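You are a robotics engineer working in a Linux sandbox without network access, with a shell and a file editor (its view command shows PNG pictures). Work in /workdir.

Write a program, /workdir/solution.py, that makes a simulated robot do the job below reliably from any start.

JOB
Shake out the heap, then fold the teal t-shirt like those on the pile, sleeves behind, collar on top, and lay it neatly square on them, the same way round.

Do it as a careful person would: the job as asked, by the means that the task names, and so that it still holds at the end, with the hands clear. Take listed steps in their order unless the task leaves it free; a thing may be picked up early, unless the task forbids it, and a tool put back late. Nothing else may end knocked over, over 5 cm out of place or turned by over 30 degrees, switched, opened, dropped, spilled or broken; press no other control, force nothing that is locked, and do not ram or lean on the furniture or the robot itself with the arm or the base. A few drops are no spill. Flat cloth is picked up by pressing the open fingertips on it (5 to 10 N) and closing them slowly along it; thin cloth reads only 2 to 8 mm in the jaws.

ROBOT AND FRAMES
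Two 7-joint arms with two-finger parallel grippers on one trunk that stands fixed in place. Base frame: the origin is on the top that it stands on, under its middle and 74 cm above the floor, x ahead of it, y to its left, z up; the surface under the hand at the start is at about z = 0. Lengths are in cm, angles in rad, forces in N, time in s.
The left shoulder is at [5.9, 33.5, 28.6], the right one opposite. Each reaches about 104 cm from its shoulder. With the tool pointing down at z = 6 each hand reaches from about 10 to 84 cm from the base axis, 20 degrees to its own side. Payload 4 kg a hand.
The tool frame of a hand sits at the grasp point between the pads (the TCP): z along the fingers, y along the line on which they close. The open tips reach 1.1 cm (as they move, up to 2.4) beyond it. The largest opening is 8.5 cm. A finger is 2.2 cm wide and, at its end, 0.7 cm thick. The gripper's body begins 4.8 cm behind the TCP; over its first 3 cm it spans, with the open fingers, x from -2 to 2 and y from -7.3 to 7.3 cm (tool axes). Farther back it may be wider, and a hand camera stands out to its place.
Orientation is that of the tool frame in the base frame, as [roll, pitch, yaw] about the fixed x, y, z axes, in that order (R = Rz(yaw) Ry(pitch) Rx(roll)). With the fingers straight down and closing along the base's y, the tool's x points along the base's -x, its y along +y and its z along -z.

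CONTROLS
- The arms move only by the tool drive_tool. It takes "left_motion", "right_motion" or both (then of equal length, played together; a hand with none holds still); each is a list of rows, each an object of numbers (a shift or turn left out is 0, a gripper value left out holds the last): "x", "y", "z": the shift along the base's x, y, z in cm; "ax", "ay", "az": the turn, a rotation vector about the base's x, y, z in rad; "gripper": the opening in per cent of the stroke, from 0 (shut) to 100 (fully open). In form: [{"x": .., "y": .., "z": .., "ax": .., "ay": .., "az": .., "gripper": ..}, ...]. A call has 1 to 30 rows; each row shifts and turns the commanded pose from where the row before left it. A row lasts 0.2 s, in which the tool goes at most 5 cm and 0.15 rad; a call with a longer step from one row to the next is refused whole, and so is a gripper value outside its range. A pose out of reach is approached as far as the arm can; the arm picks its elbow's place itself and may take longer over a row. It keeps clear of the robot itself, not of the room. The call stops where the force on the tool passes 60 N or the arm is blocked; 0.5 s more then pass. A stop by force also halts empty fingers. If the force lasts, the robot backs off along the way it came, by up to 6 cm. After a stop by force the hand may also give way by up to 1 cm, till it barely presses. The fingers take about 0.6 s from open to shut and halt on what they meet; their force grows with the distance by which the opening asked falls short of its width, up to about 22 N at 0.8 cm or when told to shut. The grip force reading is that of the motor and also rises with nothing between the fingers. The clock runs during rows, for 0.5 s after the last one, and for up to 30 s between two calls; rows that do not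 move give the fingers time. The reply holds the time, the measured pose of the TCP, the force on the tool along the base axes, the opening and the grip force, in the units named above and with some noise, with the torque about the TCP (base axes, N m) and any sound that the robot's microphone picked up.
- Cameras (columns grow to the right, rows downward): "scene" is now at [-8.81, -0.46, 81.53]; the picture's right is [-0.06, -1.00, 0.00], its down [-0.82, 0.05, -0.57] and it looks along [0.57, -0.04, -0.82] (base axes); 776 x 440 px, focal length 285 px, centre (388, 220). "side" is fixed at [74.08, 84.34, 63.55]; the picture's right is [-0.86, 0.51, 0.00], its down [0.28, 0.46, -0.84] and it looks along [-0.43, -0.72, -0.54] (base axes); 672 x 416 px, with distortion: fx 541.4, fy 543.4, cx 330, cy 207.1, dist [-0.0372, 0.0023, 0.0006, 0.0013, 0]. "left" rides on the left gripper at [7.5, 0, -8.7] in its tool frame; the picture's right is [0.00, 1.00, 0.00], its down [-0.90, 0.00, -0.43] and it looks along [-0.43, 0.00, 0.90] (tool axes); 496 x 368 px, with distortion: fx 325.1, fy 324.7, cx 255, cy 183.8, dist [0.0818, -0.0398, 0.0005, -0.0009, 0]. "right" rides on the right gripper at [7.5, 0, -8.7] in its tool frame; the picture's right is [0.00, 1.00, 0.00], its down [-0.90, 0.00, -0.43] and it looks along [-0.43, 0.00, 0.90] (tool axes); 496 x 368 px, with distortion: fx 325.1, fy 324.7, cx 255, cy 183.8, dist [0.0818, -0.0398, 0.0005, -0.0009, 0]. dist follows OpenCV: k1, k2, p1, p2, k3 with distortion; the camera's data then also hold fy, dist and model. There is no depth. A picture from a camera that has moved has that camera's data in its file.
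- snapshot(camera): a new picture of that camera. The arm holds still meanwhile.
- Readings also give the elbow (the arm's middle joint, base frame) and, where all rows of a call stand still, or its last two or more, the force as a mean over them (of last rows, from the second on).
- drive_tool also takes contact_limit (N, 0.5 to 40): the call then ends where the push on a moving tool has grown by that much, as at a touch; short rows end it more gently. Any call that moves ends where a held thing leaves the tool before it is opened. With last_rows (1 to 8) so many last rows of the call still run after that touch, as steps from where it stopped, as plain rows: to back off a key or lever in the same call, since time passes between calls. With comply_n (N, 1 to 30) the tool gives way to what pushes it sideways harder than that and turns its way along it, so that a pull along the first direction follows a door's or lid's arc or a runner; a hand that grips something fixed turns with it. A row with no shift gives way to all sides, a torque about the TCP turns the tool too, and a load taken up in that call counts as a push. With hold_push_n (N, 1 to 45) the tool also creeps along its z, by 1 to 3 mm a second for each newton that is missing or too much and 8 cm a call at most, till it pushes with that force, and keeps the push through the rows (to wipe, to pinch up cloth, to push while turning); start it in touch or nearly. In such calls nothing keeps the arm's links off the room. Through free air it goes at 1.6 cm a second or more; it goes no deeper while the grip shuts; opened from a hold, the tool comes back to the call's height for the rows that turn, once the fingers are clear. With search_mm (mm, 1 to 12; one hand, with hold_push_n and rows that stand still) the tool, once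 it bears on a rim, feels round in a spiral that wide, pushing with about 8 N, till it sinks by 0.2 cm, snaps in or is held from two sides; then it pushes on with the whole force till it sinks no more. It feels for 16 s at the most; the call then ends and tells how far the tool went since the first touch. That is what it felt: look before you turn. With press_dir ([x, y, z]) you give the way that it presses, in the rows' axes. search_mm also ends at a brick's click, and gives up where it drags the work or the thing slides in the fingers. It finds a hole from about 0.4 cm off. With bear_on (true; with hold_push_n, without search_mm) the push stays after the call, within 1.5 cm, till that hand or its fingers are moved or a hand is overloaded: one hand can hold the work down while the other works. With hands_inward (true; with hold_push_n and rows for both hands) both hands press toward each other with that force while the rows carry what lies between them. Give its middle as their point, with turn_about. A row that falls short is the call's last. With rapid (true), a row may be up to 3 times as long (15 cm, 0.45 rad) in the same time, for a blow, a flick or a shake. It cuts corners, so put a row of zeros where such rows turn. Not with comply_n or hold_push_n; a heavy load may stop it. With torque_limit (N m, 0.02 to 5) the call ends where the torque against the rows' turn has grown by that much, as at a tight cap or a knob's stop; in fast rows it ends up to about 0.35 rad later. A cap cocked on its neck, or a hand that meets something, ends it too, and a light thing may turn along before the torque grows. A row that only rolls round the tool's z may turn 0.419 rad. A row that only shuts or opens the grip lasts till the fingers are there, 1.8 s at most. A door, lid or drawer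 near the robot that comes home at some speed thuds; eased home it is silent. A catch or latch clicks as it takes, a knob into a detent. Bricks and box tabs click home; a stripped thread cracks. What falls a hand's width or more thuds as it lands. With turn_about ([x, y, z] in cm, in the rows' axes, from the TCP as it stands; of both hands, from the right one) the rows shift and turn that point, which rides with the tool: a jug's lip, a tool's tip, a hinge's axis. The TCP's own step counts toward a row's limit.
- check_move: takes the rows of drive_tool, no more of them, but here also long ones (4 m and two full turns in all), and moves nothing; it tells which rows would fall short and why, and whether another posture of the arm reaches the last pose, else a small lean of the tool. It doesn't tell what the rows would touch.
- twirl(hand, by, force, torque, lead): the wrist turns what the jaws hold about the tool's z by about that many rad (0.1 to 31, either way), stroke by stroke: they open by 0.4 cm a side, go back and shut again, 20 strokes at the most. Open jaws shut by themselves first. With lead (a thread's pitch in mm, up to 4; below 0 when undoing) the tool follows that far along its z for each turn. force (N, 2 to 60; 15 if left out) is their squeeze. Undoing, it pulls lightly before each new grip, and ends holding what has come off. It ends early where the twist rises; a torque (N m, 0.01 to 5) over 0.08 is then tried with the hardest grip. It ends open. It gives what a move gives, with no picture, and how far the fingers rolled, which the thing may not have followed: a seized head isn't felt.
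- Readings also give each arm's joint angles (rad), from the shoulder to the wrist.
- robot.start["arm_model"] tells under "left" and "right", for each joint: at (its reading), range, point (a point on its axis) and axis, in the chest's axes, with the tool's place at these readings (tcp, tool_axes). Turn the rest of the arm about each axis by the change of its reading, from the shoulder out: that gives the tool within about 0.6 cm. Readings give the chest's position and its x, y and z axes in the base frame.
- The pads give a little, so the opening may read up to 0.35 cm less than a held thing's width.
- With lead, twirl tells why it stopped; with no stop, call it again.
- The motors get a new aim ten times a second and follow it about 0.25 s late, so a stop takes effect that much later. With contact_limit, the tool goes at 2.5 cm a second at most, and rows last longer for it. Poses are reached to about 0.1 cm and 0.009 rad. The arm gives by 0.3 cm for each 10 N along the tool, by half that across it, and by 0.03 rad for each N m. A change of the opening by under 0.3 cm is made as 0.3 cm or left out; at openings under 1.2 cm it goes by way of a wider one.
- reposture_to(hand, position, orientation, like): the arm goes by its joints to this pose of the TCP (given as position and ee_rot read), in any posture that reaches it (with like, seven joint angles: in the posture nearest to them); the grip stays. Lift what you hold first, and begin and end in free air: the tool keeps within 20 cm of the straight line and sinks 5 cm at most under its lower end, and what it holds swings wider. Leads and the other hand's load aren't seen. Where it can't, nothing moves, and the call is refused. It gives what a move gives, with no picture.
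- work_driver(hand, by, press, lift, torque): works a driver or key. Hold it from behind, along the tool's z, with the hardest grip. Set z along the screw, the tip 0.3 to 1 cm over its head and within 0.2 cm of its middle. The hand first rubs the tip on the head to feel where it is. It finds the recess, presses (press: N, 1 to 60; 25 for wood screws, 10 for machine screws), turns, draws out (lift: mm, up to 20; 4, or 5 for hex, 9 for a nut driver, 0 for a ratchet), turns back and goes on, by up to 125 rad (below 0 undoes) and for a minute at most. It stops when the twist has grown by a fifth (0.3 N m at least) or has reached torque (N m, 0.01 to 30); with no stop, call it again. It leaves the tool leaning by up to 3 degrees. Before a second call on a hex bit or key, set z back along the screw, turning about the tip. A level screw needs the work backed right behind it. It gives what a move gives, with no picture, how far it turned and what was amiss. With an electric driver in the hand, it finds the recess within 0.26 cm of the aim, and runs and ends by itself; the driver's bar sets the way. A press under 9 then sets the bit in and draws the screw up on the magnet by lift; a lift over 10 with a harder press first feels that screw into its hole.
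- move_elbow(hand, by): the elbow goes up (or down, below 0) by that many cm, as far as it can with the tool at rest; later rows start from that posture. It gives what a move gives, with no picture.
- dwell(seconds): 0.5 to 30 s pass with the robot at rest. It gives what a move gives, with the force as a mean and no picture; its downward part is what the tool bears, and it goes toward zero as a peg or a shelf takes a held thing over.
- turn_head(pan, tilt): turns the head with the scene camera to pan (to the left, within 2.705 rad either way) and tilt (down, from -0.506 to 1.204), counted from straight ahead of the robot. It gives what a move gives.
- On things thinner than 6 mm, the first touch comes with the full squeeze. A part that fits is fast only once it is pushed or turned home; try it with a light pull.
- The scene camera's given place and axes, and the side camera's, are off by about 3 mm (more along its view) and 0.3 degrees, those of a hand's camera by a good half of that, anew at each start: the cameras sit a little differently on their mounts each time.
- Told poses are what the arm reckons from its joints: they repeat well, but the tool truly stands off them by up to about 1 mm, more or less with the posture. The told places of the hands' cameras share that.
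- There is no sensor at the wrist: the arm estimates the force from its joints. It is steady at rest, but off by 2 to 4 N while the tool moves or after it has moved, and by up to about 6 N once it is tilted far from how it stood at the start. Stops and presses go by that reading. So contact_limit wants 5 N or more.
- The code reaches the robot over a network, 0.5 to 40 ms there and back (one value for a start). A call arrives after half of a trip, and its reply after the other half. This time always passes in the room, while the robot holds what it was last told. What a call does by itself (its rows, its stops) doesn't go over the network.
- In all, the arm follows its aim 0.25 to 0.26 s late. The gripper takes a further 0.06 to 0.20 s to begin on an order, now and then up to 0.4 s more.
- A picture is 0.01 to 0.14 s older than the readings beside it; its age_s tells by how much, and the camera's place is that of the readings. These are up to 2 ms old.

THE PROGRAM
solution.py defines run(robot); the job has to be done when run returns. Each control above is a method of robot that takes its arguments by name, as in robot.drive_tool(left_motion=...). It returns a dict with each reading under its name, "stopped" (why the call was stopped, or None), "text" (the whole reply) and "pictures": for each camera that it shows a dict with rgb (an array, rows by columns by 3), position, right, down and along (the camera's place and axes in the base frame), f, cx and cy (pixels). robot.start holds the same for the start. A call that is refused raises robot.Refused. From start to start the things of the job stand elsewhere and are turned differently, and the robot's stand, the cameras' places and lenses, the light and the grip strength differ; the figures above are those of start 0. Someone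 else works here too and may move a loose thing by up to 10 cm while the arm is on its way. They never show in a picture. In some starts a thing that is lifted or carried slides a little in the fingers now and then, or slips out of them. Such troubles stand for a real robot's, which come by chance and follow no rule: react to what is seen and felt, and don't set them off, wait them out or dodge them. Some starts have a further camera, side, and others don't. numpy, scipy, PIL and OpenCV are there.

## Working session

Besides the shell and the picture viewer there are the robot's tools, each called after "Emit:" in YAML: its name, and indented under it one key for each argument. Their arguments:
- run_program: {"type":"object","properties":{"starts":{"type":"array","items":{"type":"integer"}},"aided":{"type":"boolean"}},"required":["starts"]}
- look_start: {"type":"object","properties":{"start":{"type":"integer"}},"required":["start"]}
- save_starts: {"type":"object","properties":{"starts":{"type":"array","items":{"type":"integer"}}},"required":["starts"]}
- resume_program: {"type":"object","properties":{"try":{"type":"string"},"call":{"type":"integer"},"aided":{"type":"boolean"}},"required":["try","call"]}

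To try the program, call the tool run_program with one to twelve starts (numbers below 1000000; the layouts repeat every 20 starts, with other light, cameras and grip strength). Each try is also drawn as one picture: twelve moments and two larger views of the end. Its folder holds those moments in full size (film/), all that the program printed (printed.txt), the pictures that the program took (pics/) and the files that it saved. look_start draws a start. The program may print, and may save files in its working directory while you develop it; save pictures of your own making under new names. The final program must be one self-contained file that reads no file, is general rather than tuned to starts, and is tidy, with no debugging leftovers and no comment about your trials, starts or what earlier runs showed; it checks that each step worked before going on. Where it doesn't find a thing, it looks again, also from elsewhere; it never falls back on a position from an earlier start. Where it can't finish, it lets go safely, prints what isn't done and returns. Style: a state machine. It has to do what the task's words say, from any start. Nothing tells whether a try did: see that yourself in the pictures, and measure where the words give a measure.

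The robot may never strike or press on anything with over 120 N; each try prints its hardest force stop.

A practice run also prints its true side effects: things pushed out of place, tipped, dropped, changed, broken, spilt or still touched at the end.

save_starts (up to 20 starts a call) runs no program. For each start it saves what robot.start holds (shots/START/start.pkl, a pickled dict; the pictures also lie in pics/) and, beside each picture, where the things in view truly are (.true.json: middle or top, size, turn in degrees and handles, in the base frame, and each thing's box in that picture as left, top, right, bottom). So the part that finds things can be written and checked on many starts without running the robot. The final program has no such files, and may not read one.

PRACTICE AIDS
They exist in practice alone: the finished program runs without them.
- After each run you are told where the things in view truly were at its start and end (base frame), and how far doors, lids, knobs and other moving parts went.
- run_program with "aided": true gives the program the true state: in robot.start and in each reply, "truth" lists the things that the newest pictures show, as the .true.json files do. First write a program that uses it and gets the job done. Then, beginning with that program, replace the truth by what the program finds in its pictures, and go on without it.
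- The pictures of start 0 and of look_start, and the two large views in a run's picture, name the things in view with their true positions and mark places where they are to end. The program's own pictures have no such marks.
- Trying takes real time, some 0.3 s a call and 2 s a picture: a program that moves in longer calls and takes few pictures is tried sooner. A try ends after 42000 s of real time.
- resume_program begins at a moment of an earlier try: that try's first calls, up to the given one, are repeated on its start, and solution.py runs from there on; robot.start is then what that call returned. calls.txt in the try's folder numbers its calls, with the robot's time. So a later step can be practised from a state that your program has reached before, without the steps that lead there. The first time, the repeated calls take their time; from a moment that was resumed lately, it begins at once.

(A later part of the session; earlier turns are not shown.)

View /workdir/v/a.png

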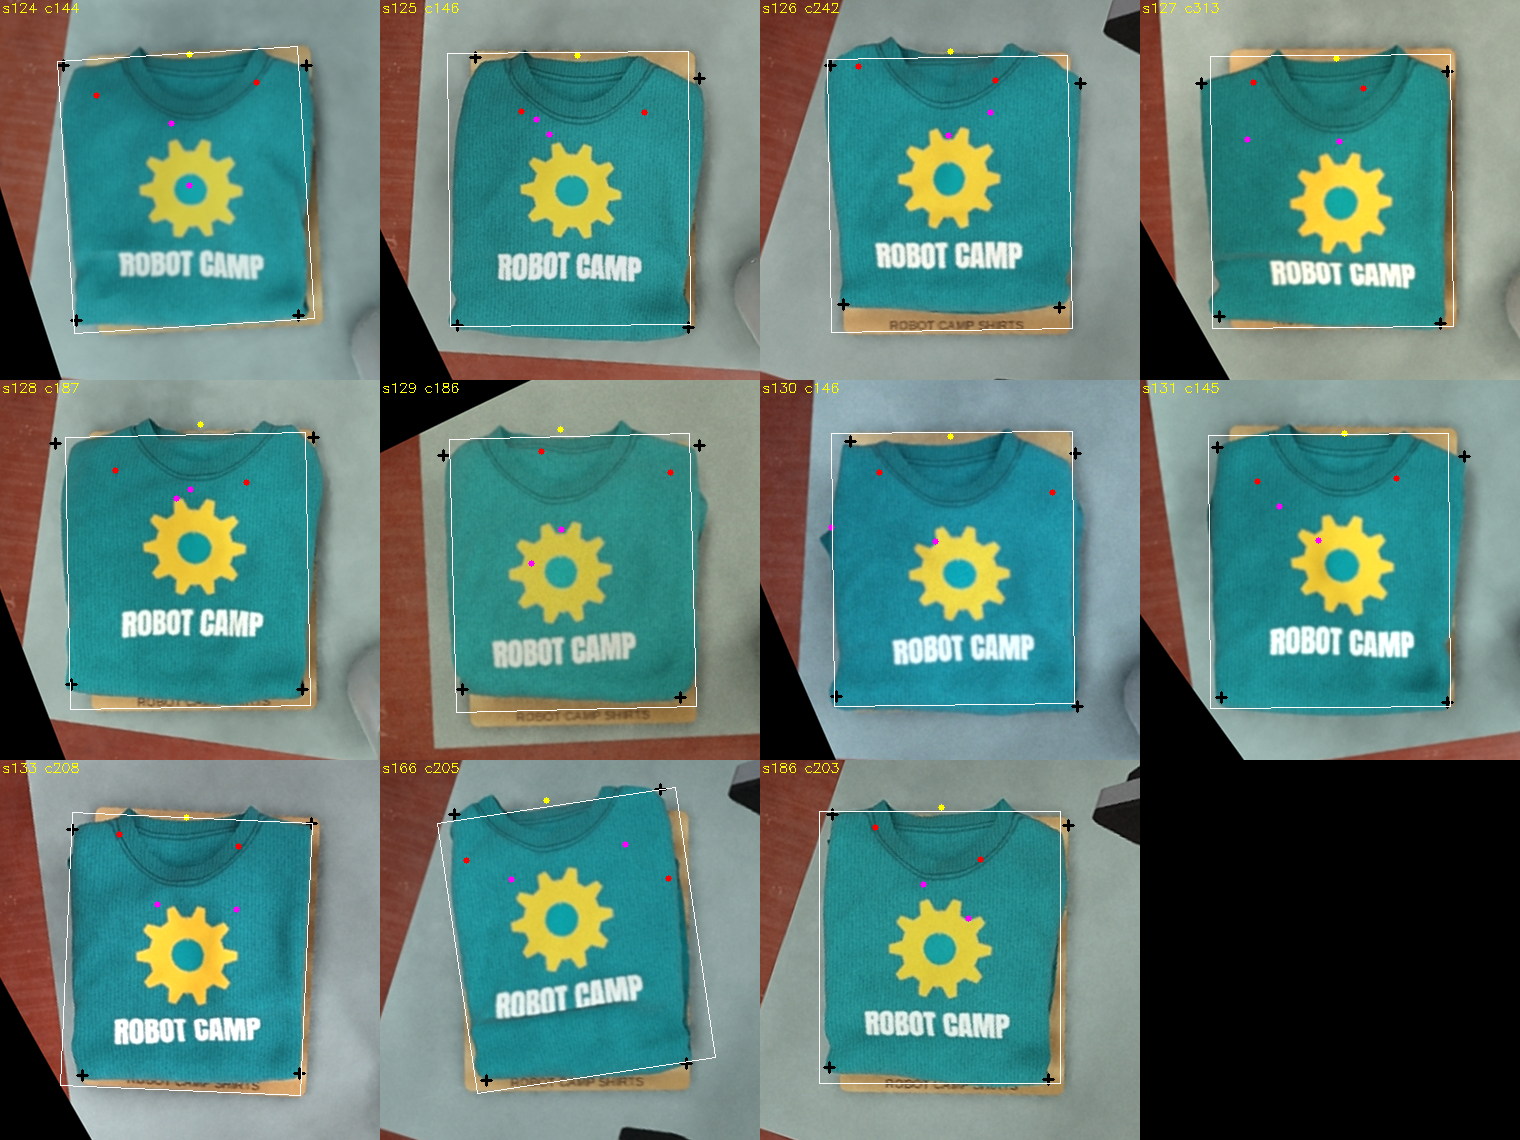

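```bash
cd /workdir && awk '/STATE stack/{f=1} f' runs/024_start128/log.txt | grep -v " snap " | cut -c1-330 | head -24; echo; grep -E "STATE|lay |flat\?|first|fits|area" runs/024_start146/log.txt | grep -v "inspect$" | cut -c1-150 | tail -34
```

```text
STATE stack
  165 9710s clk 268.7 drive 7 ['rapid'] l[41.8, 43.9, 30.0] w8.48 F[1.6, -0.6, 0.0] q3=-0.6 q7=0.2 r[41.9, -43.9, 30.2] w8.52 F[-0.7, 1.1, -2.6] q3=0.5 q7=0.4 
  167 9717s clk 271.2 drive 6 ['rapid'] l[28.3, 8.7, 46.4] w8.48 F[1.0, 0.1, -0.3] q3=-0.7 q7=0.6 r[41.9, -44.0, 30.2] w8.52 F[-1.2, 0.8, -1.9] q3=0.5 q7=0.4 
  shirt area 547 long 31.8
  sides [0.0, 0.0, 0.0, 10.7, 10.9, 11.5, 11.7] [0.0, 0.0, 0.0, -10.7, -10.9, -11.5, -11.8] ends [[18.8, 18.7, 18.6, 18.8, 18.9], [42.7, 44.2, 42.7, 43.0, 41.7]] collar -0.8 slv [10.7, -10.7] frame [35.7, 1.0] 133.0
  stacking 1.2 fold [18.8, 18.9] end 20.3 fill 97.2 size [23.0, 24.5]
  ease 1.4
  169 9765s clk 275.3 drive 11 ['rapid'] l[43.2, 4.1, 3.2] w5.29 F[0.6, 1.4, 0.8] q3=-1.9 q7=-0.5 r[31.9, -6.4, 3.5] w5.32 F[-1.6, 1.5, -0.4] q3=-0.1 q7=0.2 
      TEXT ['the right wrist leant on something, up to 5 N']
  170 9839s clk 277.8 move_ 0 ['hand', 'by'] l[43.2, 4.1, 3.2] w5.29 F[1.3, 0.5, 1.1] q3=-2.8 q7=-1.0 r[31.9, -6.4, 3.5] w5.32 F[-1.6, 1.5, -0.4] q3=-0.1 q7=0.2 
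      TEXT ['left hand out of reach, approached as far as the arm can: row 1']
  172 10273s clk 288.1 drive 18 ['hold_p', 'press_'] l[43.3, 4.0, 3.4] w0.77 F[0.0, 0.6, 6.9] q3=-2.8 q7=-1.0 r[31.9, -6.4, 3.2] w0.83 F[-4.4, 1.3, 6.5] q3=-0.1 q7=0.2 
  173 10384s clk 290.8 drive 10 [] l[42.4, 5.1, 29.3] w0.68 F[-0.9, -0.5, -1.5] q3=-2.5 q7=-1.0 r[31.2, -5.6, 29.3] w0.77 F[-1.8, 1.9, -2.2] q3=0.1 q7=-0.1 
  176 10499s clk 294.3 drive 15 [] l[41.3, 40.6, 24.3] w0.68 F[1.7, 0.1, -0.9] q3=-2.2 q7=-0.2 r[32.3, 28.1, 24.4] w0.77 F[0.2, 1.8, -0.6] q3=-0.0 q7=-0.2 
  179 10630s clk 297.0 drive 10 [] l[26.2, 52.2, 9.4] w0.68 F[1.6, -0.8, 2.8] q3=-1.7 q7=1.0 r[17.0, 39.7, 8.5] w0.77 F[1.2, -0.8, 2.0] q3=-0.3 q7=-0.1 
      TEXT ['left hand out of reach, approached as far as the arm can: row 10 (row 10: the arm would meet the other arm; short by 1.4 cm and 0.0 rad)']
  182 10690s clk 298.2 drive 9 [] l[26.1, 52.2, 9.3] w3.37 F[1.0, 0.1, 0.6] q3=-1.7 q7=1.0 r[16.8, 39.7, 8.2] w3.43 F[-3.3, -0.6, 1.5] q3=-0.3 q7=-0.1 
      TEXT ['left hand out of reach, approached as far as the arm can: row 1 (row 1: the arm would meet the other arm; short by 1.3 cm and 0.017 rad)']
  183 10720s clk 298.9 drive 9 [] l[26.1, 52.2, 9.3] w3.37 F[0.8, -0.1, -0.4] q3=-1.7 q7=1.0 r[16.8, 39.8, 8.3] w3.4 F[-3.6, -0.1, 1.0] q3=-0.3 q7=-0.1 stopped in row 1 (left hand): the arm was blocked (arm near the other arm); the commanded pose is now the measured one
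stack: stopped in row 1 (left hand): the arm was blocked (arm near the other arm); the commanded pose is now the measured one
STATE let_go
STATE check_stack
  184 10773s clk 302.8 drive 12 ['rapid'] l[41.9, 44.1, 30.4] w8.52 F[-1.1, 0.6, -1.2] q3=-1.7 q7=0.9 r[42.2, -44.0, 30.3] w8.48 F[-2.2, 0.8, -1.4] q3=0.4 q7=0.4 
      TEXT ['stops so far: 1']

STATE shake
  shirt area 487 long 50.0
STATE stretch
  lay -5.1 [15.0, -35.0] 210.0 ease 0.2
  shirt area 752 long 55.6
STATE shake
  shirt area 723 long 50.6
STATE stretch
  lay -5.2 [39.0, -1.0] 300.0 ease -0.8
  shirt area 1276 long 54.8
  fits ['c2.64 o0.85 e2', 'c5.48 o0.73 e41'] [35.8, 7.8] -61.7
  fits ['c0.66 o0.93 e3', 'c2.01 o0.83 e40', 'c2.43 o0.84 e21', 'c2.61 o0.81 e41'] [36.3, 7.5] -61.0
STATE spread
  first l side 1 -4.9 face 1
  lay -4.9 [27.0, -27.0] 300.0 ease -2.3
  shirt area 1479 long 57.8
  fits ['c0.33 o0.95 e10', 'c1.81 o0.88 e52'] [27.6, -28.1] -59.3
  flat? False w 28.6 hem 0.4 [44.4, 45.0, 46.0, 45.6, 44.8, 43.7] cr 2.7 m [-5.9, 0.2, -6.9, -13.6, -4.6]
STATE smooth
  first l side 1 -9.7 face -1
  lay -9.7 [33.0, 13.0] 45.0 ease -1.7
  shirt area 1582 long 54.3
  fits ['c1.28 o0.90 e19', 'c2.51 o0.85 e47'] [33.8, 11.3] 36.5
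STATE spread
  first r side 1 -6.6 face -1
  lay -6.6 [33.0, 15.0] 50.0 ease 0.6
  shirt area 1543 long 54.8
  fits ['c2.04 o0.87 e10', 'c4.14 o0.79 e47'] [32.7, 14.0] 40.6
STATE loosen
  first r side -1 -13.5 face 1
  lay -13.5 [23.0, -1.0] 60.0 ease -5.2
  shirt area 1348 long 55.7
  fits ['c1.38 o0.89 e18', 'c2.84 o0.84 e46'] [27.9, -2.9] 54.0
  flat? False w 29.4 hem 2.4 [41.5, 41.6, 41.4, 40.7, 40.6, 40.5] cr 6.3 m [-4.9, -5.1, -3.5, 2.7, 12.7]
```

```bash
cd /workdir && grep -E "STATE|lay |flat\?|first|fits|area" runs/024_start127/log.txt | grep -v "inspect$" | cut -c1-150 | head -52; cat vw.py | head -20
```

```text
STATE survey
  shirt area 269 long 22.4
STATE shake
  shirt area 409 long 28.6
STATE shake
  shirt area 499 long 38.5
STATE shake
  shirt area 509 long 44.9
STATE shake
  shirt area 720 long 51.0
STATE stretch
  lay -0.4 [33.0, 13.0] 135.0 ease 2.8
  shirt area 818 long 53.5
  fits ['c9.03 o0.57 e46', 'c12.02 o0.52 e36'] [37.2, 16.6] -95.6
  fits ['c1.60 o0.84 e14', 'c1.64 o0.84 e14', 'c1.69 o0.84 e41', 'c1.72 o0.83 e41'] [33.5, 18.3] -6.6
STATE spread
  first r side -1 0.5 face 1
  lay 0.5 [33.0, -5.0] 140.0 ease 3.5
  shirt area 1216 long 52.5
  fits ['c5.89 o0.74 e46', 'c6.92 o0.71 e19'] [30.0, -2.0] -124.7
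  fits ['c1.30 o0.89 e16', 'c1.36 o0.88 e19', 'c1.69 o0.86 e45', 'c1.72 o0.86 e48'] [27.7, 1.3] 65.3
STATE shake
  shirt area 575 long 51.4
STATE stretch
  lay -0.4 [33.0, 13.0] 135.0 ease 2.8
  shirt area 1073 long 57.2
  fits ['c8.61 o0.63 e49', 'c10.66 o0.59 e34'] [37.7, 10.1] -110.8
  fits ['c0.38 o0.93 e4', 'c0.46 o0.93 e7', 'c1.05 o0.88 e56', 'c1.36 o0.85 e54'] [33.4, 13.3] 77.1
STATE smooth
  first l side -1 -6.0 face -1
  lay -6.0 [39.0, -1.0] 130.0 ease 4.6
  shirt area 1598 long 55.7
  fits ['c1.75 o0.90 e10', 'c5.03 o0.78 e49'] [38.8, 0.6] 129.6
STATE spread
  first r side -1 0.3 face 1
  lay 0.3 [41.0, 3.0] 130.0 ease 3.5
  shirt area 1651 long 55.8
  fits ['c1.10 o0.93 e10', 'c1.10 o0.93 e10'] [40.2, 4.5] 123.1
  flat? False w 33.5 hem 0.6 [45.1, 45.8, 47.1, 43.5, 43.8, 43.1] cr 0.4 m [4.3, 3.4, -1.9, 1.3, 11.9]
STATE smooth
  first l side 1 -2.0 face 1
  lay -2.0 [39.0, -1.0] 130.0 ease 4.6
  shirt area 1659 long 56.1
  fits ['c2.12 o0.89 e13', 'c4.43 o0.80 e45'] [36.9, -0.9] 130.6
  flat? True w 34.0 hem 0.4 [45.6, 46.3, 46.8, 46.8, 45.6, 44.9] cr 0.7 m [6.4, 2.4, -0.2, 1.3, 12.7]
STATE fold_first_side
  shirt area 1647 long 56.0
STATE fold_second_side
  shirt area 1341 long 52.6
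STATE fold_half
  shirt area 969 long 50.9
STATE stack
import sys,glob,pickle
from vis import *
# vw.py run[,run..] ncols scale [filter]: the laid-flat views that the program saw
ims=[]
for d in sys.argv[1].split(','):
    for f in sorted(glob.glob(f'runs/{d}/view_*.pkl')):
        tag=f.split('view_')[1][:-4]
        if len(sys.argv)>4 and not any(k in tag for k in sys.argv[4].split(',')): continue
        v=pickle.load(open(f,'rb')); im=v['colour'].copy(); im[~v['seen']]//=3
        if v['shirt'] is not None:
            cv2.drawContours(im,cv2.findContours(v['shirt'].astype(np.uint8),0,1)[0],-1,(255,255,255),1)
        if v['T']:
            for k,p in enumerate(v['T']['own_corners']+[v['T']['neck']]):
                cv2.circle(im,(int((p[1]+75)*4),int((p[0]+15)*4)),4,[(255,0,0),(255,0,0),(255,0,255),(255,0,255),(255,255,0)][k],-1)
        im=np.ascontiguousarray(im[50:390,120:490][::-1,::-1]); sc=float(sys.argv[3])
        im=cv2.resize(im,None,fx=sc,fy=sc,interpolation=cv2.INTER_AREA if sc<1 else cv2.INTER_CUBIC)
        cv2.putText(im,f"{d.split('_')[-1].replace('start','s')} {tag[:9]} c{v['call']}",(2,12),0,0.42,(255,255,0),1); ims.append(im)
save('v/a.png',sheet(ims,int(sys.argv[2]))); print(len(ims))
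```

```bash
cd /workdir && python3 fs.py 024 128,130,125 1.15 fold_first,fold_second,fold_half,stack 4 2>&1 | tail -2; for i in 124 125 126 127 128 129 130 131 133 166 186; do echo "s$i $(grep -E 'flat\? True' runs/024_start$i/log.txt | cut -c14-90 | tail -1) | $(awk '/STATE fold_half/{f=1} f' runs/024_start$i/log.txt | grep -m1 sides | sed 's/.*ends //; s/slv.*//') | $(grep stacking runs/024_start$i/log.txt | cut -c12-)"; done
```

```text
6
s124 w 35.5 hem 0.9 [45.3, 46.3, 47.0, 47.4, 46.5, 45.4] cr 0.2 m [4.2, 4.2, 2.0,  | [[-2.8, -2.5, -2.3, -2.3, -2.6], [44.2, 45.6, 44.6, 45.6, 44.6]] collar -0.8  | 1.2 fold [20.3, 20.5] end 19.8 fill 99.2 size [21.7, 23.7]
s125 w 34.2 hem 0.7 [44.4, 45.3, 46.0, 44.8, 44.4, 43.4] cr 0.5 m [8.2, 3.5, 0.6,  | [[-2.4, -2.3, -1.7, -1.6, -1.6], [43.6, 44.7, 44.0, 44.4, 43.4]] collar 0.0  | 1.2 fold [20.2, 20.9] end 20.0 fill 98.8 size [21.2, 24.3]
s126 w 32.5 hem 1.4 [42.6, 42.4, 42.4, 40.6, 40.5, 40.3] cr 2.8 m [2.7, -3.0, 1.1, | [[0.6, 0.6, 0.8, 0.6, 0.6], [44.0, 44.1, 42.3, 41.1, 40.9]] collar 2.5  | -0.8 fold [21.9, 22.9] end 19.4 fill 85.3 size [20.6, 22.6]
s127 w 34.0 hem 0.4 [45.6, 46.3, 46.8, 46.8, 45.6, 44.9] cr 0.7 m [6.4, 2.4, -0.2, | [[-1.5, -1.5, -1.7, -1.7, -2.1], [45.1, 46.7, 45.2, 45.4, 43.9]] collar -0.8  | 1.2 fold [21.8, 21.4] end 19.7 fill 99.1 size [21.1, 23.2]
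s128 w 34.1 hem 1.7 [44.4, 44.8, 45.2, 44.3, 43.9, 43.6] cr 2.8 m [5.9, 1.5, 2.0,  | [[-2.7, -2.8, -2.8, -3.2, -3.3], [43.8, 45.3, 43.7, 42.6, 42.4]] collar -1.2  | 1.2 fold [18.8, 18.9] end 20.3 fill 97.2 size [23.0, 24.5]
s129 w 33.2 hem 1.1 [46.0, 46.9, 48.3, 46.2, 45.4, 44.3] cr 0.0 m [8.0, 5.2, 2.0,  | [[-0.9, -0.9, -1.2, -1.8, -2.1], [44.9, 46.7, 45.8, 46.2, 44.6]] collar 0.0  | 1.2 fold [22.5, 22.1] end 19.3 fill 98.0 size [22.1, 22.8]
s130 w 33.1 hem 1.6 [43.7, 44.7, 45.3, 46.2, 46.1, 44.8] cr 1.2 m [8.5, 8.0, -0.0, | [[-0.7, -0.8, -0.4, -1.0, -1.1], [44.5, 45.9, 44.9, 46.5, 44.9]] collar 0.8  | 1.2 fold [21.0, 21.0] end 19.7 fill 98.0 size [22.0, 23.5]
s131 w 34.7 hem 1.4 [44.3, 45.0, 45.8, 45.5, 44.5, 43.2] cr 1.0 m [6.9, 2.5, 0.7,  | [[-1.7, -2.1, -1.7, -1.6, -1.0], [44.7, 46.4, 44.6, 45.6, 44.2]] collar -0.2  | 1.2 fold [21.0, 21.3] end 20.2 fill 98.5 size [21.7, 24.2]
s133 w 34.3 hem 1.0 [46.3, 46.9, 47.8, 47.5, 46.4, 45.6] cr 1.3 m [1.5, 2.6, 2.0,  | [[-1.6, -1.3, -1.3, -1.8, -1.8], [45.2, 46.9, 45.4, 46.6, 45.3]] collar 0.2  | 1.2 fold [21.7, 21.1] end 19.6 fill 99.9 size [20.4, 23.3]
s166 w 34.3 hem 0.9 [43.8, 44.3, 44.9, 43.2, 43.2, 43.2] cr 0.0 m [3.4, -3.2, -0.3 | [[0.4, -1.5, -1.7, -2.5, 2.0], [44.6, 45.1, 42.5, 42.6, 42.7]] collar 2.2  | -2.8 fold [19.8, 19.7] end 21.0 fill 96.6 size [19.6, 25.0]
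s186 w 34.3 hem 0.4 [43.5, 43.2, 43.4, 42.8, 42.9, 43.0] cr 1.4 m [3.1, -1.2, -1.5 | [[0.7, 0.7, 0.2, -0.3, 2.2], [45.8, 45.2, 43.7, 43.8, 44.6]] collar 0.0  | -2.2 fold [22.9, 23.1] end 19.8 fill 99.0 size [20.7, 22.1]
```

View /workdir/v/a.png

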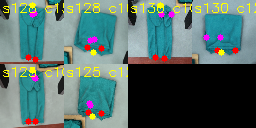

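```bash
cd /workdir && python3 fs.py 024 128,130 6.5 fold_first_side,fold_second_side,fold_half,stack 4 2>&1 | tail -2
```

```text
8
```

View /workdir/v/a.png

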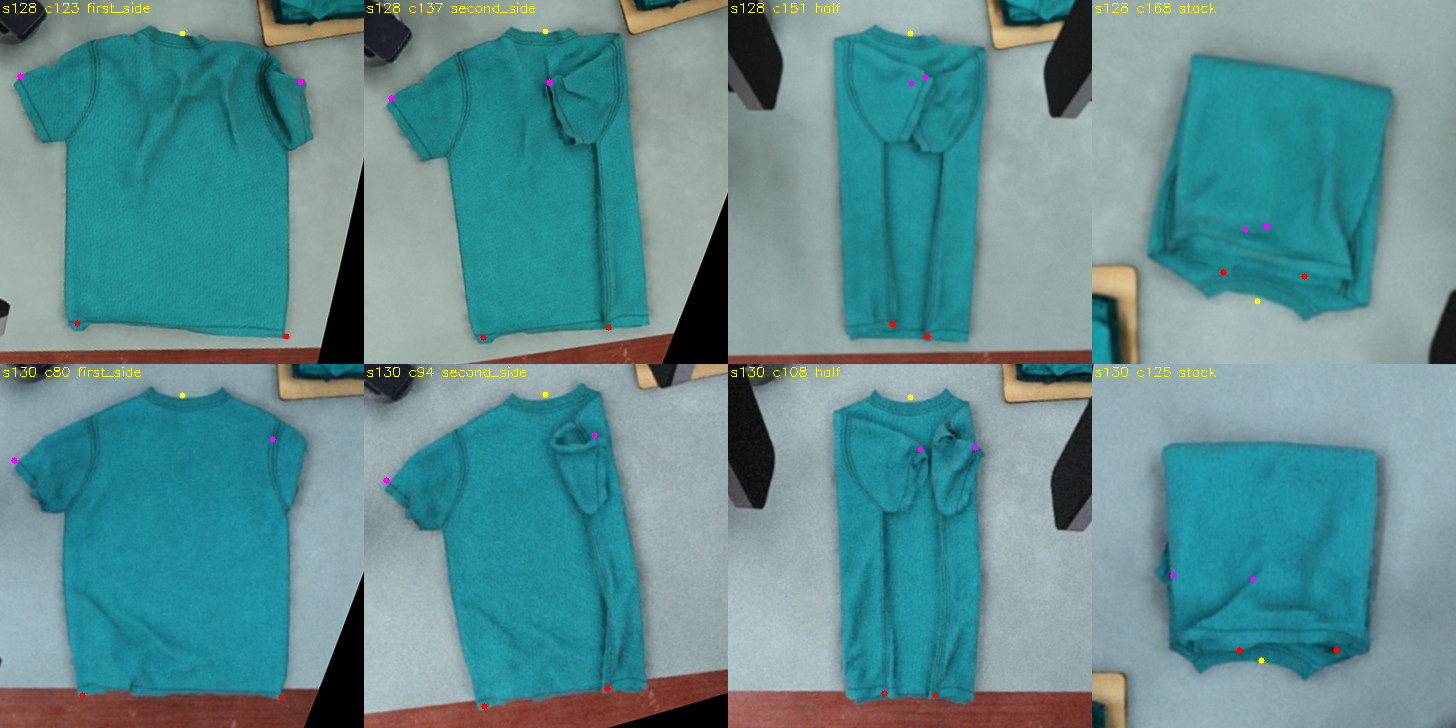

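```bash
cd /workdir && md5sum solution.py && wc -l solution.py src/*.py && cat mk.sh && ls runs | tail -5
```

```text
12d0d012ade9beef1ea6b093d4cf4ac8  solution.py
  1721 solution.py
   204 src/a_geo.py
   180 src/b_see.py
   245 src/c_shirt.py
   284 src/d_arms.py
   276 src/e_plan.py
   532 src/f_job.py
  3442 total
#!/bin/sh
# ./mk.sh [dev file]  -> solution.py
cat src/*.py $1 > solution.py
mock_6_1
mock_6_2
mock_6_3
mock_7_3
mock_8_2
```

```bash
cd /workdir && cat src/a_geo.py src/b_see.py
```

```text
"""Shake out a crumpled t-shirt, fold it like those on the pile and lay it on them."""
import itertools
import re

import cv2
import numpy as np
from scipy.optimize import minimize
from scipy.spatial.transform import Rotation

HANDS = ("left", "right")

# ---------------------------------------------------------------- geometry


def unit(v):
    v = np.asarray(v, float)
    return v / np.maximum(np.linalg.norm(v, axis=-1, keepdims=True), 1e-9)


def heading_of(v):
    v = np.asarray(v, float)
    return np.arctan2(v[..., 1], v[..., 0])


def direction(angle):
    return np.stack([np.cos(angle), np.sin(angle)], -1)


def left_of(v):
    v = np.asarray(v, float)
    return np.stack([-v[..., 1], v[..., 0]], -1)


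def wrap(angle):
    return (angle + np.pi) % (2 * np.pi) - np.pi


def turned(points, angle):
    points = np.asarray(points, float)
    return points * np.cos(angle) + left_of(points) * np.sin(angle)


def at_height(xy, z):
    xy = np.asarray(xy, float)
    return np.concatenate([xy, np.broadcast_to(z, xy.shape[:-1])[..., None]], -1)


def length(v):
    return np.linalg.norm(v, axis=-1)


# ---------------------------------------------------------------- arm model
# A hand's pose is [x, y, z, heading, lean_x, lean_y]: the place of the shut fingertips, with the
# tool pointing down and its camera towards the heading, then turned by the level rotation lean.

SHOULDER = {"left": np.array([6.0, 33.0, 28.6]), "right": np.array([6.0, -33.0, 28.6])}
UPPER_ARM, FOREARM, WRIST_TO_TIP, TCP_TO_TIP = 42.1, 31.4, 33.8, 2.4
CAMERA_ON_HAND, CAMERA_TILT = np.array([7.5, 0.0, -11.1]), 0.445
MAST = np.array([[0.0, 0, 3, 6.5], [2.0, 0, 9, 5.5]]
                + [[-3 - z / 12, 0, z, 4.5] for z in range(14, 71, 7)])


def poses(xy, z, heading=0.0, lean=(0.0, 0.0)):
    xy, lean = np.asarray(xy, float), np.asarray(lean, float)
    columns = np.broadcast_arrays(xy[..., 0], xy[..., 1], z, heading, lean[..., 0], lean[..., 1])
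    return np.stack(columns, -1).astype(float)


def shifted(pose, xy=(0.0, 0.0), z=0.0):
    return pose + poses(xy, z)


def lean_towards(xy, angle):
    """The lean that swings the fingers by angle towards the level direction xy."""
    return -left_of(unit(xy)) * np.asarray(angle)[..., None]


def pointing(lean):
    """Where the fingers point at a lean."""
    angle = length(lean)
    return at_height(left_of(unit(lean)) * np.sin(angle)[..., None], -np.cos(angle))


def tool_axes(pose):
    """Rotation matrices of the tool for poses (..., 6)."""
    flat = pose.reshape(-1, 6)
    c, s = np.cos(flat[:, 3]), np.sin(flat[:, 3])
    zero = np.zeros_like(c)
    down = np.stack([c, s, zero, s, -c, zero, zero, zero, zero - 1], -1).reshape(-1, 3, 3)
    lean = Rotation.from_rotvec(at_height(flat[:, 4:], 0.0)).as_matrix()
    return (lean @ down).reshape(pose.shape[:-1] + (3, 3))


def azimuth(hand, pose):
    return heading_of(pose[..., :2] - SHOULDER[hand][:2])


def elbow_for(hand, wrist):
    """The elbow's highest place for a place of the wrist."""
    shoulder = SHOULDER[hand]
    line = unit(wrist - shoulder)
    span = np.clip(length(wrist - shoulder), 12, UPPER_ARM + FOREARM - 0.1)[..., None]
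    along = (span ** 2 + UPPER_ARM ** 2 - FOREARM ** 2) / (2 * span)
    upward = unit(np.array([0, 0, 1.0]) - line * line[..., 2:])
    return shoulder + line * along + upward * np.sqrt(np.maximum(UPPER_ARM ** 2 - along ** 2, 0))


def reaching(hand, pose):
    """Poses in the air lean outward as far as their height and distance demand."""
    extra = np.linspace(0, 1.4, 21)
    leans = pose[..., None, 4:] + lean_towards(direction(azimuth(hand, pose))[..., None, :], extra)
    fingers = pointing(leans)
    wrist = pose[..., None, :3] - WRIST_TO_TIP * fingers
    straight = np.sum(unit(wrist - elbow_for(hand, wrist)) * fingers, -1)
    excess = np.maximum(length(wrist - SHOULDER[hand]) - 70.0, 30 * (np.cos(1.86) - straight))
    choice = np.minimum(np.maximum(excess, 0).argmin(-1), np.select([pose[..., 2] > 5, pose[..., 2] > 0.7], [20, 4], 0))
    lean = np.take_along_axis(leans, choice[..., None, None], -2)[..., 0, :]
    return np.concatenate([pose[..., :4], lean], -1)


def in_reach(hand, pose):
    """The pose, moved towards or from the shoulder where the arm would be stretched or folded up."""
    wrist = pose[..., :3] - WRIST_TO_TIP * pointing(pose[..., 4:]) - SHOULDER[hand]
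    near, far = (np.sqrt(np.maximum(span ** 2 - wrist[..., 2] ** 2, 0)) for span in (25.5, 72.0))
    out = length(wrist[..., :2])
    return pose + poses(unit(wrist[..., :2]) * (np.clip(out, near, far) - out)[..., None], 0.0)


def off_shoulder(hand, pose):
    """The pose, leant across the closing line of the fingers where the wrist would come too near the shoulder."""
    angles = np.outer(np.linspace(0, 0.3, 13), [1, -1]).ravel()
    leans = pose[4:] + lean_towards(direction(pose[3]), angles)
    spans = length(pose[:3] - WRIST_TO_TIP * pointing(leans) - SHOULDER[hand])
    return np.r_[pose[:4], leans[np.minimum(spans, 24.9).argmax()]]


def finer(path):
    """A path (..., n, 6) with the middles of its stretches added."""
    return np.concatenate([path[..., :1, :], np.stack([(path[..., :-1, :] + path[..., 1:, :]) / 2, path[..., 1:, :]],
                                                      -2).reshape(path.shape[:-2] + (-1, 6))], -2)


def arm_spheres(hand, pose, elbow=None):
    """Spheres (..., n, 4) that cover an arm."""
    shoulder, tip, axes = SHOULDER[hand], pose[..., :3], tool_axes(pose)
    wrist = tip - WRIST_TO_TIP * axes[..., 2]
    elbow = elbow_for(hand, wrist) if elbow is None else elbow
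    parts = [(np.broadcast_to(shoulder * [1, 1, f], tip.shape), 5.2) for f in (0.1, 0.4, 0.7, 1.0)]
    parts += [(shoulder + (elbow - shoulder) * f, 5.2) for f in (0.17, 0.34, 0.5, 0.67, 0.84, 1.0)]
    parts += [(elbow + (wrist - elbow) * f, 4.8) for f in (0.2, 0.4, 0.6, 0.8, 1.0)]
    for x, z, radius in ((0, -27.5, 4.6), (0, -21.5, 4.4), (0, -15.5, 4.2), (0, -9.5, 4.0),
                         (0, -3.5, 2.2), (7.5, -12, 2.8), (5.0, -18.5, 3.6)):
        parts.append((tip + axes[..., 0] * x + axes[..., 2] * z, radius))
    return np.stack([at_height(centre, radius) for centre, radius in parts], -2)


def gap_between(a, b):
    a3, b3 = a[..., :3], b[..., :3]
    square = (np.sum(a3 ** 2, -1)[..., :, None] + np.sum(b3 ** 2, -1)[..., None, :]
              - 2 * a3 @ np.swapaxes(b3, -1, -2))
    return (np.sqrt(np.maximum(square, 0)) - a[..., :, None, 3] - b[..., None, :, 3]).min((-1, -2))


def ease(paths):
    """Least margin, in cm, to the limits of reach, joints and robot along paths {hand: (..., n, 6)}."""
    margins, bodies = [], []
    for hand, path in paths.items():
        axes = tool_axes(path)
        wrist = path[..., :3] - WRIST_TO_TIP * axes[..., 2]
        elbow = elbow_for(hand, wrist)
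        span = length(wrist - SHOULDER[hand])
        fore = np.einsum("...i,...ij->...j", unit(wrist - elbow), axes)
        bend, roll = np.arccos(np.clip(fore[..., 2], -1, 1)), heading_of(fore)
        body = arm_spheres(hand, path, elbow)
        bodies.append(body)
        out = np.minimum(length(wrist[..., :2] - SHOULDER[hand][:2]), length(path[..., :2] - SHOULDER[hand][:2]))
        margins += [span - 24.6, 2 * (72.5 - span), 25 * (2.0 - bend), out - 17.0,
                    15 * (2.95 - np.abs(np.unwrap(roll, axis=-1))),
                    gap_between(body[..., 4:, :], MAST), gap_between(body[..., 15:, :], body[..., :4, :]) - 1]
    if len(bodies) == 2:
        margins.append(gap_between(*bodies) - 2)
    return np.min(np.broadcast_arrays(*margins), axis=(0, -1))


def each_way(tracks, first):
    """The margins and the paths by hand of the ways to run two tracks (..., 2, n, 6), the first with the hand first.

    A track's heading runs along the cloth, so each camera may face either way."""
    hands = (first, HANDS[first == "left"])
    base = [reaching(hand, tracks[..., i, :, :]) for i, hand in enumerate(hands)]
    for flips in itertools.product((0.0, np.pi), repeat=2):
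        paths = {hand: path + poses((0, 0), 0, flip) for hand, path, flip in zip(hands, base, flips)}
        margin = ease(paths)
        for hand, path in paths.items():
            margin = margin - 0.1 * np.abs(wrap(path[..., 3] - azimuth(hand, path))).max(-1)
        yield margin, paths


def best_margin(tracks, firsts=HANDS):
    return np.max([margin for first in firsts for margin, _ in each_way(tracks, first)], axis=0)


def both_hands(tracks, first):
    return max(each_way(tracks, first), key=lambda way: way[0])


# ---------------------------------------------------------------- seeing
# Pictures are laid flat onto a map of the table: index [i, j] is the place ORIGIN + CELL * (i, j).

CELL = 0.25
ORIGIN = np.array([-15.0, -75.0])
MAP_SHAPE = (440, 600)
PLACES = ORIGIN + CELL * np.moveaxis(np.indices(MAP_SHAPE), 0, -1)


def to_map(xy):
    return (np.asarray(xy, float) - ORIGIN) / CELL


def sample(layer, xy):
    index = np.clip(np.rint(to_map(xy)).astype(int), 0, np.array(MAP_SHAPE) - 1)
    return layer[index[..., 0], index[..., 1]]


def filled(polygon):
    mask = np.zeros(MAP_SHAPE, np.uint8)
    cv2.fillPoly(mask, [np.rint(to_map(polygon)[:, ::-1] * 16).astype(np.int32)], 1, shift=4)
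    return mask > 0


def disc(radius):
    size = 2 * int(round(radius / CELL)) + 1
    return cv2.getStructuringElement(cv2.MORPH_ELLIPSE, (size, size))


def morph(mask, operation, radius):
    return cv2.morphologyEx(mask.astype(np.uint8), operation, disc(radius)) > 0


def signed_distance(mask):
    """Distance in cm from the mask's edge, positive inside."""
    inside = mask.astype(np.uint8)
    distance = [cv2.distanceTransform(m, cv2.DIST_L2, 5) for m in (inside, 1 - inside)]
    return CELL * np.where(mask, distance[0] - 0.5, 0.5 - distance[1])


def blobs(mask, least_area):
    """The connected parts of a mask with their holes filled, largest first."""
    contours, _ = cv2.findContours(mask.astype(np.uint8), cv2.RETR_EXTERNAL, cv2.CHAIN_APPROX_NONE)
    parts = []
    for contour in sorted(contours, key=cv2.contourArea, reverse=True):
        if cv2.contourArea(contour) * CELL ** 2 >= least_area:
            parts.append(cv2.drawContours(np.zeros(mask.shape, np.uint8), [contour], 0, 1, -1) > 0)
    return parts


def outline(mask):
    contours, _ = cv2.findContours(mask.astype(np.uint8), cv2.RETR_EXTERNAL, cv2.CHAIN_APPROX_NONE)
    return ORIGIN + CELL * np.concatenate(contours)[:, 0, ::-1]


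def hull(points):
    return cv2.convexHull(np.asarray(points, np.float32))[:, 0].astype(float)


def area(mask):
    return np.count_nonzero(mask) * CELL ** 2


def project(picture, xyz):
    """Column, row and depth of points in a picture."""
    offset = np.asarray(xyz, float) - picture["position"]
    depth = offset @ np.asarray(picture["along"])
    ahead = np.maximum(depth, 1.0)
    x, y = offset @ np.asarray(picture["right"]) / ahead, offset @ np.asarray(picture["down"]) / ahead
    lost = depth < 1.0
    if picture.get("dist") is not None:
        k1, k2, p1, p2, k3 = picture["dist"]
        r2 = x * x + y * y
        lost = lost | (r2 > 1.4)
        gain = 1 + r2 * (k1 + r2 * (k2 + r2 * k3))
        x, y = (x * gain + 2 * p1 * x * y + p2 * (r2 + 2 * x * x),
                y * gain + p1 * (r2 + 2 * y * y) + 2 * p2 * x * y)
    column = picture["cx"] + picture["f"] * x
    row = picture["cy"] + picture.get("fy", picture["f"]) * y
    return np.where(lost, -1e3, column), np.where(lost, -1e3, row), depth


def unblocked(picture, spheres, on_hand):
    """The pixels of a picture that neither the spheres nor a hand camera's open fingers hide."""
    free = np.ones(picture["rgb"].shape[:2], np.uint8)
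    pinhole = dict(picture, dist=None)
    for sphere in spheres:
        sight = sphere[:3] - picture["position"]
        across = unit(np.cross(sight, picture["right"]))
        turn = np.linspace(0, 2 * np.pi, 12, endpoint=False)[:, None]
        rim = sphere[:3] + 1.15 * sphere[3] * (np.cos(turn) * across
                                               + np.sin(turn) * unit(np.cross(sight, across)))
        column, row, depth = project(pinhole, rim)
        if depth.min() > 8:
            cv2.fillConvexPoly(free, np.rint(np.c_[column, row]).astype(np.int32), 0)
    if on_hand:
        row, column = np.indices(free.shape)
        free[(row > picture["cy"] + 0.11 * picture["f"])
             & (np.abs(column - picture["cx"]) > 0.29 * picture["f"])] = 0
    free[:2] = free[-2:] = free[:, :2] = free[:, -2:] = 0
    return free


def without(picture, corners):
    """The picture with the convex body that has these corners blanked out."""
    column, row, _ = project(dict(picture, dist=None), corners)
    free = picture["free"].copy()
    cv2.fillConvexPoly(free, np.rint(hull(np.c_[column, row])).astype(np.int32), 0)
    return dict(picture, free=free)


def resample(picture, xyz):
    """Colours that a picture shows at the points xyz (rows, columns, 3), and where it shows any."""
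    column, row, _ = (a.astype(np.float32) for a in project(picture, xyz))
    colour = cv2.remap(picture["rgb"], column, row, cv2.INTER_LINEAR)
    seen = cv2.remap(picture["free"], column, row, cv2.INTER_NEAREST) > 0
    return cv2.GaussianBlur(colour.astype(np.float32), (0, 0), 0.7) + 1, seen


def is_teal(colour):
    r, g, b = np.moveaxis(colour, -1, 0)
    return (r < 0.62 * np.minimum(g, b)) & (g > 22) & (b < 1.4 * g) & (g < 1.3 * b)


def is_yellow(colour):
    r, g, b = np.moveaxis(colour, -1, 0)
    return (b < 0.64 * g) & (b * r < 0.64 * g * g) & (r > 0.8 * g) & (r < 1.4 * g) & (g > 60)


def is_wood(colour):
    r, g, b = np.moveaxis(colour, -1, 0)
    return (r > 1.03 * g) & (r < 1.6 * g) & (b < 0.88 * g) & (r > 1.28 * b)


class View:
    """Pictures laid flat at a height; the first picture that shows a place counts."""

    def __init__(self, pictures, height):
        self.colour = np.ones(MAP_SHAPE + (3,), np.float32)
        self.seen = np.zeros(MAP_SHAPE, bool)
        for picture in reversed(pictures):
            colour, seen = resample(picture, at_height(PLACES, height))
            self.colour[seen] = colour[seen]
            self.seen |= seen
        self.teal = is_teal(self.colour) & self.seen
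        self.yellow = is_yellow(self.colour) & self.seen

    def differs(self, other):
        """Whether cloth lies elsewhere in another view."""
        return morph((self.teal ^ other.teal) & self.seen & other.seen, cv2.MORPH_OPEN, 1.5).any()


def find_table(view):
    """The table top: the hull of the even grey that lies in front of the mast."""
    chroma = view.colour / view.colour[..., 1:2]
    near = view.seen & ~view.teal & (length(PLACES - [18, 0]) < 22)
    tint, level = np.median(chroma[near], 0), np.median(view.colour[near][:, 1])
    grey = (view.seen & (np.abs(chroma - tint).max(-1) < 0.09)
            & (np.abs(np.log(view.colour[..., 1] / level)) < 0.55))
    parts = [p for p in blobs(morph(grey, cv2.MORPH_OPEN, 1.5), 100) if (p & near).any()]
    return filled(hull(np.concatenate([outline(p) for p in parts]))) if parts else None


def rectangle(mask):
    """Middle, angle and sizes of the rectangle that fits a mask, unmoved by small ears."""
    points = PLACES[mask]
    some = points[::5]

    def extent(cloud, angle):
        return np.percentile(turned(cloud, -angle), [2, 98], axis=0)

    angles = np.radians(np.arange(0, 90, 3.0))
    for step in (0.5, None):
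        angle = min(angles, key=lambda a: np.prod(np.diff(extent(some, a), axis=0)))
        if step:
            angles = angle + np.radians(np.arange(-3, 3.1, step))
    low, high = extent(points, angle)
    return turned((low + high) / 2, angle), angle, (high - low) / 0.96
```

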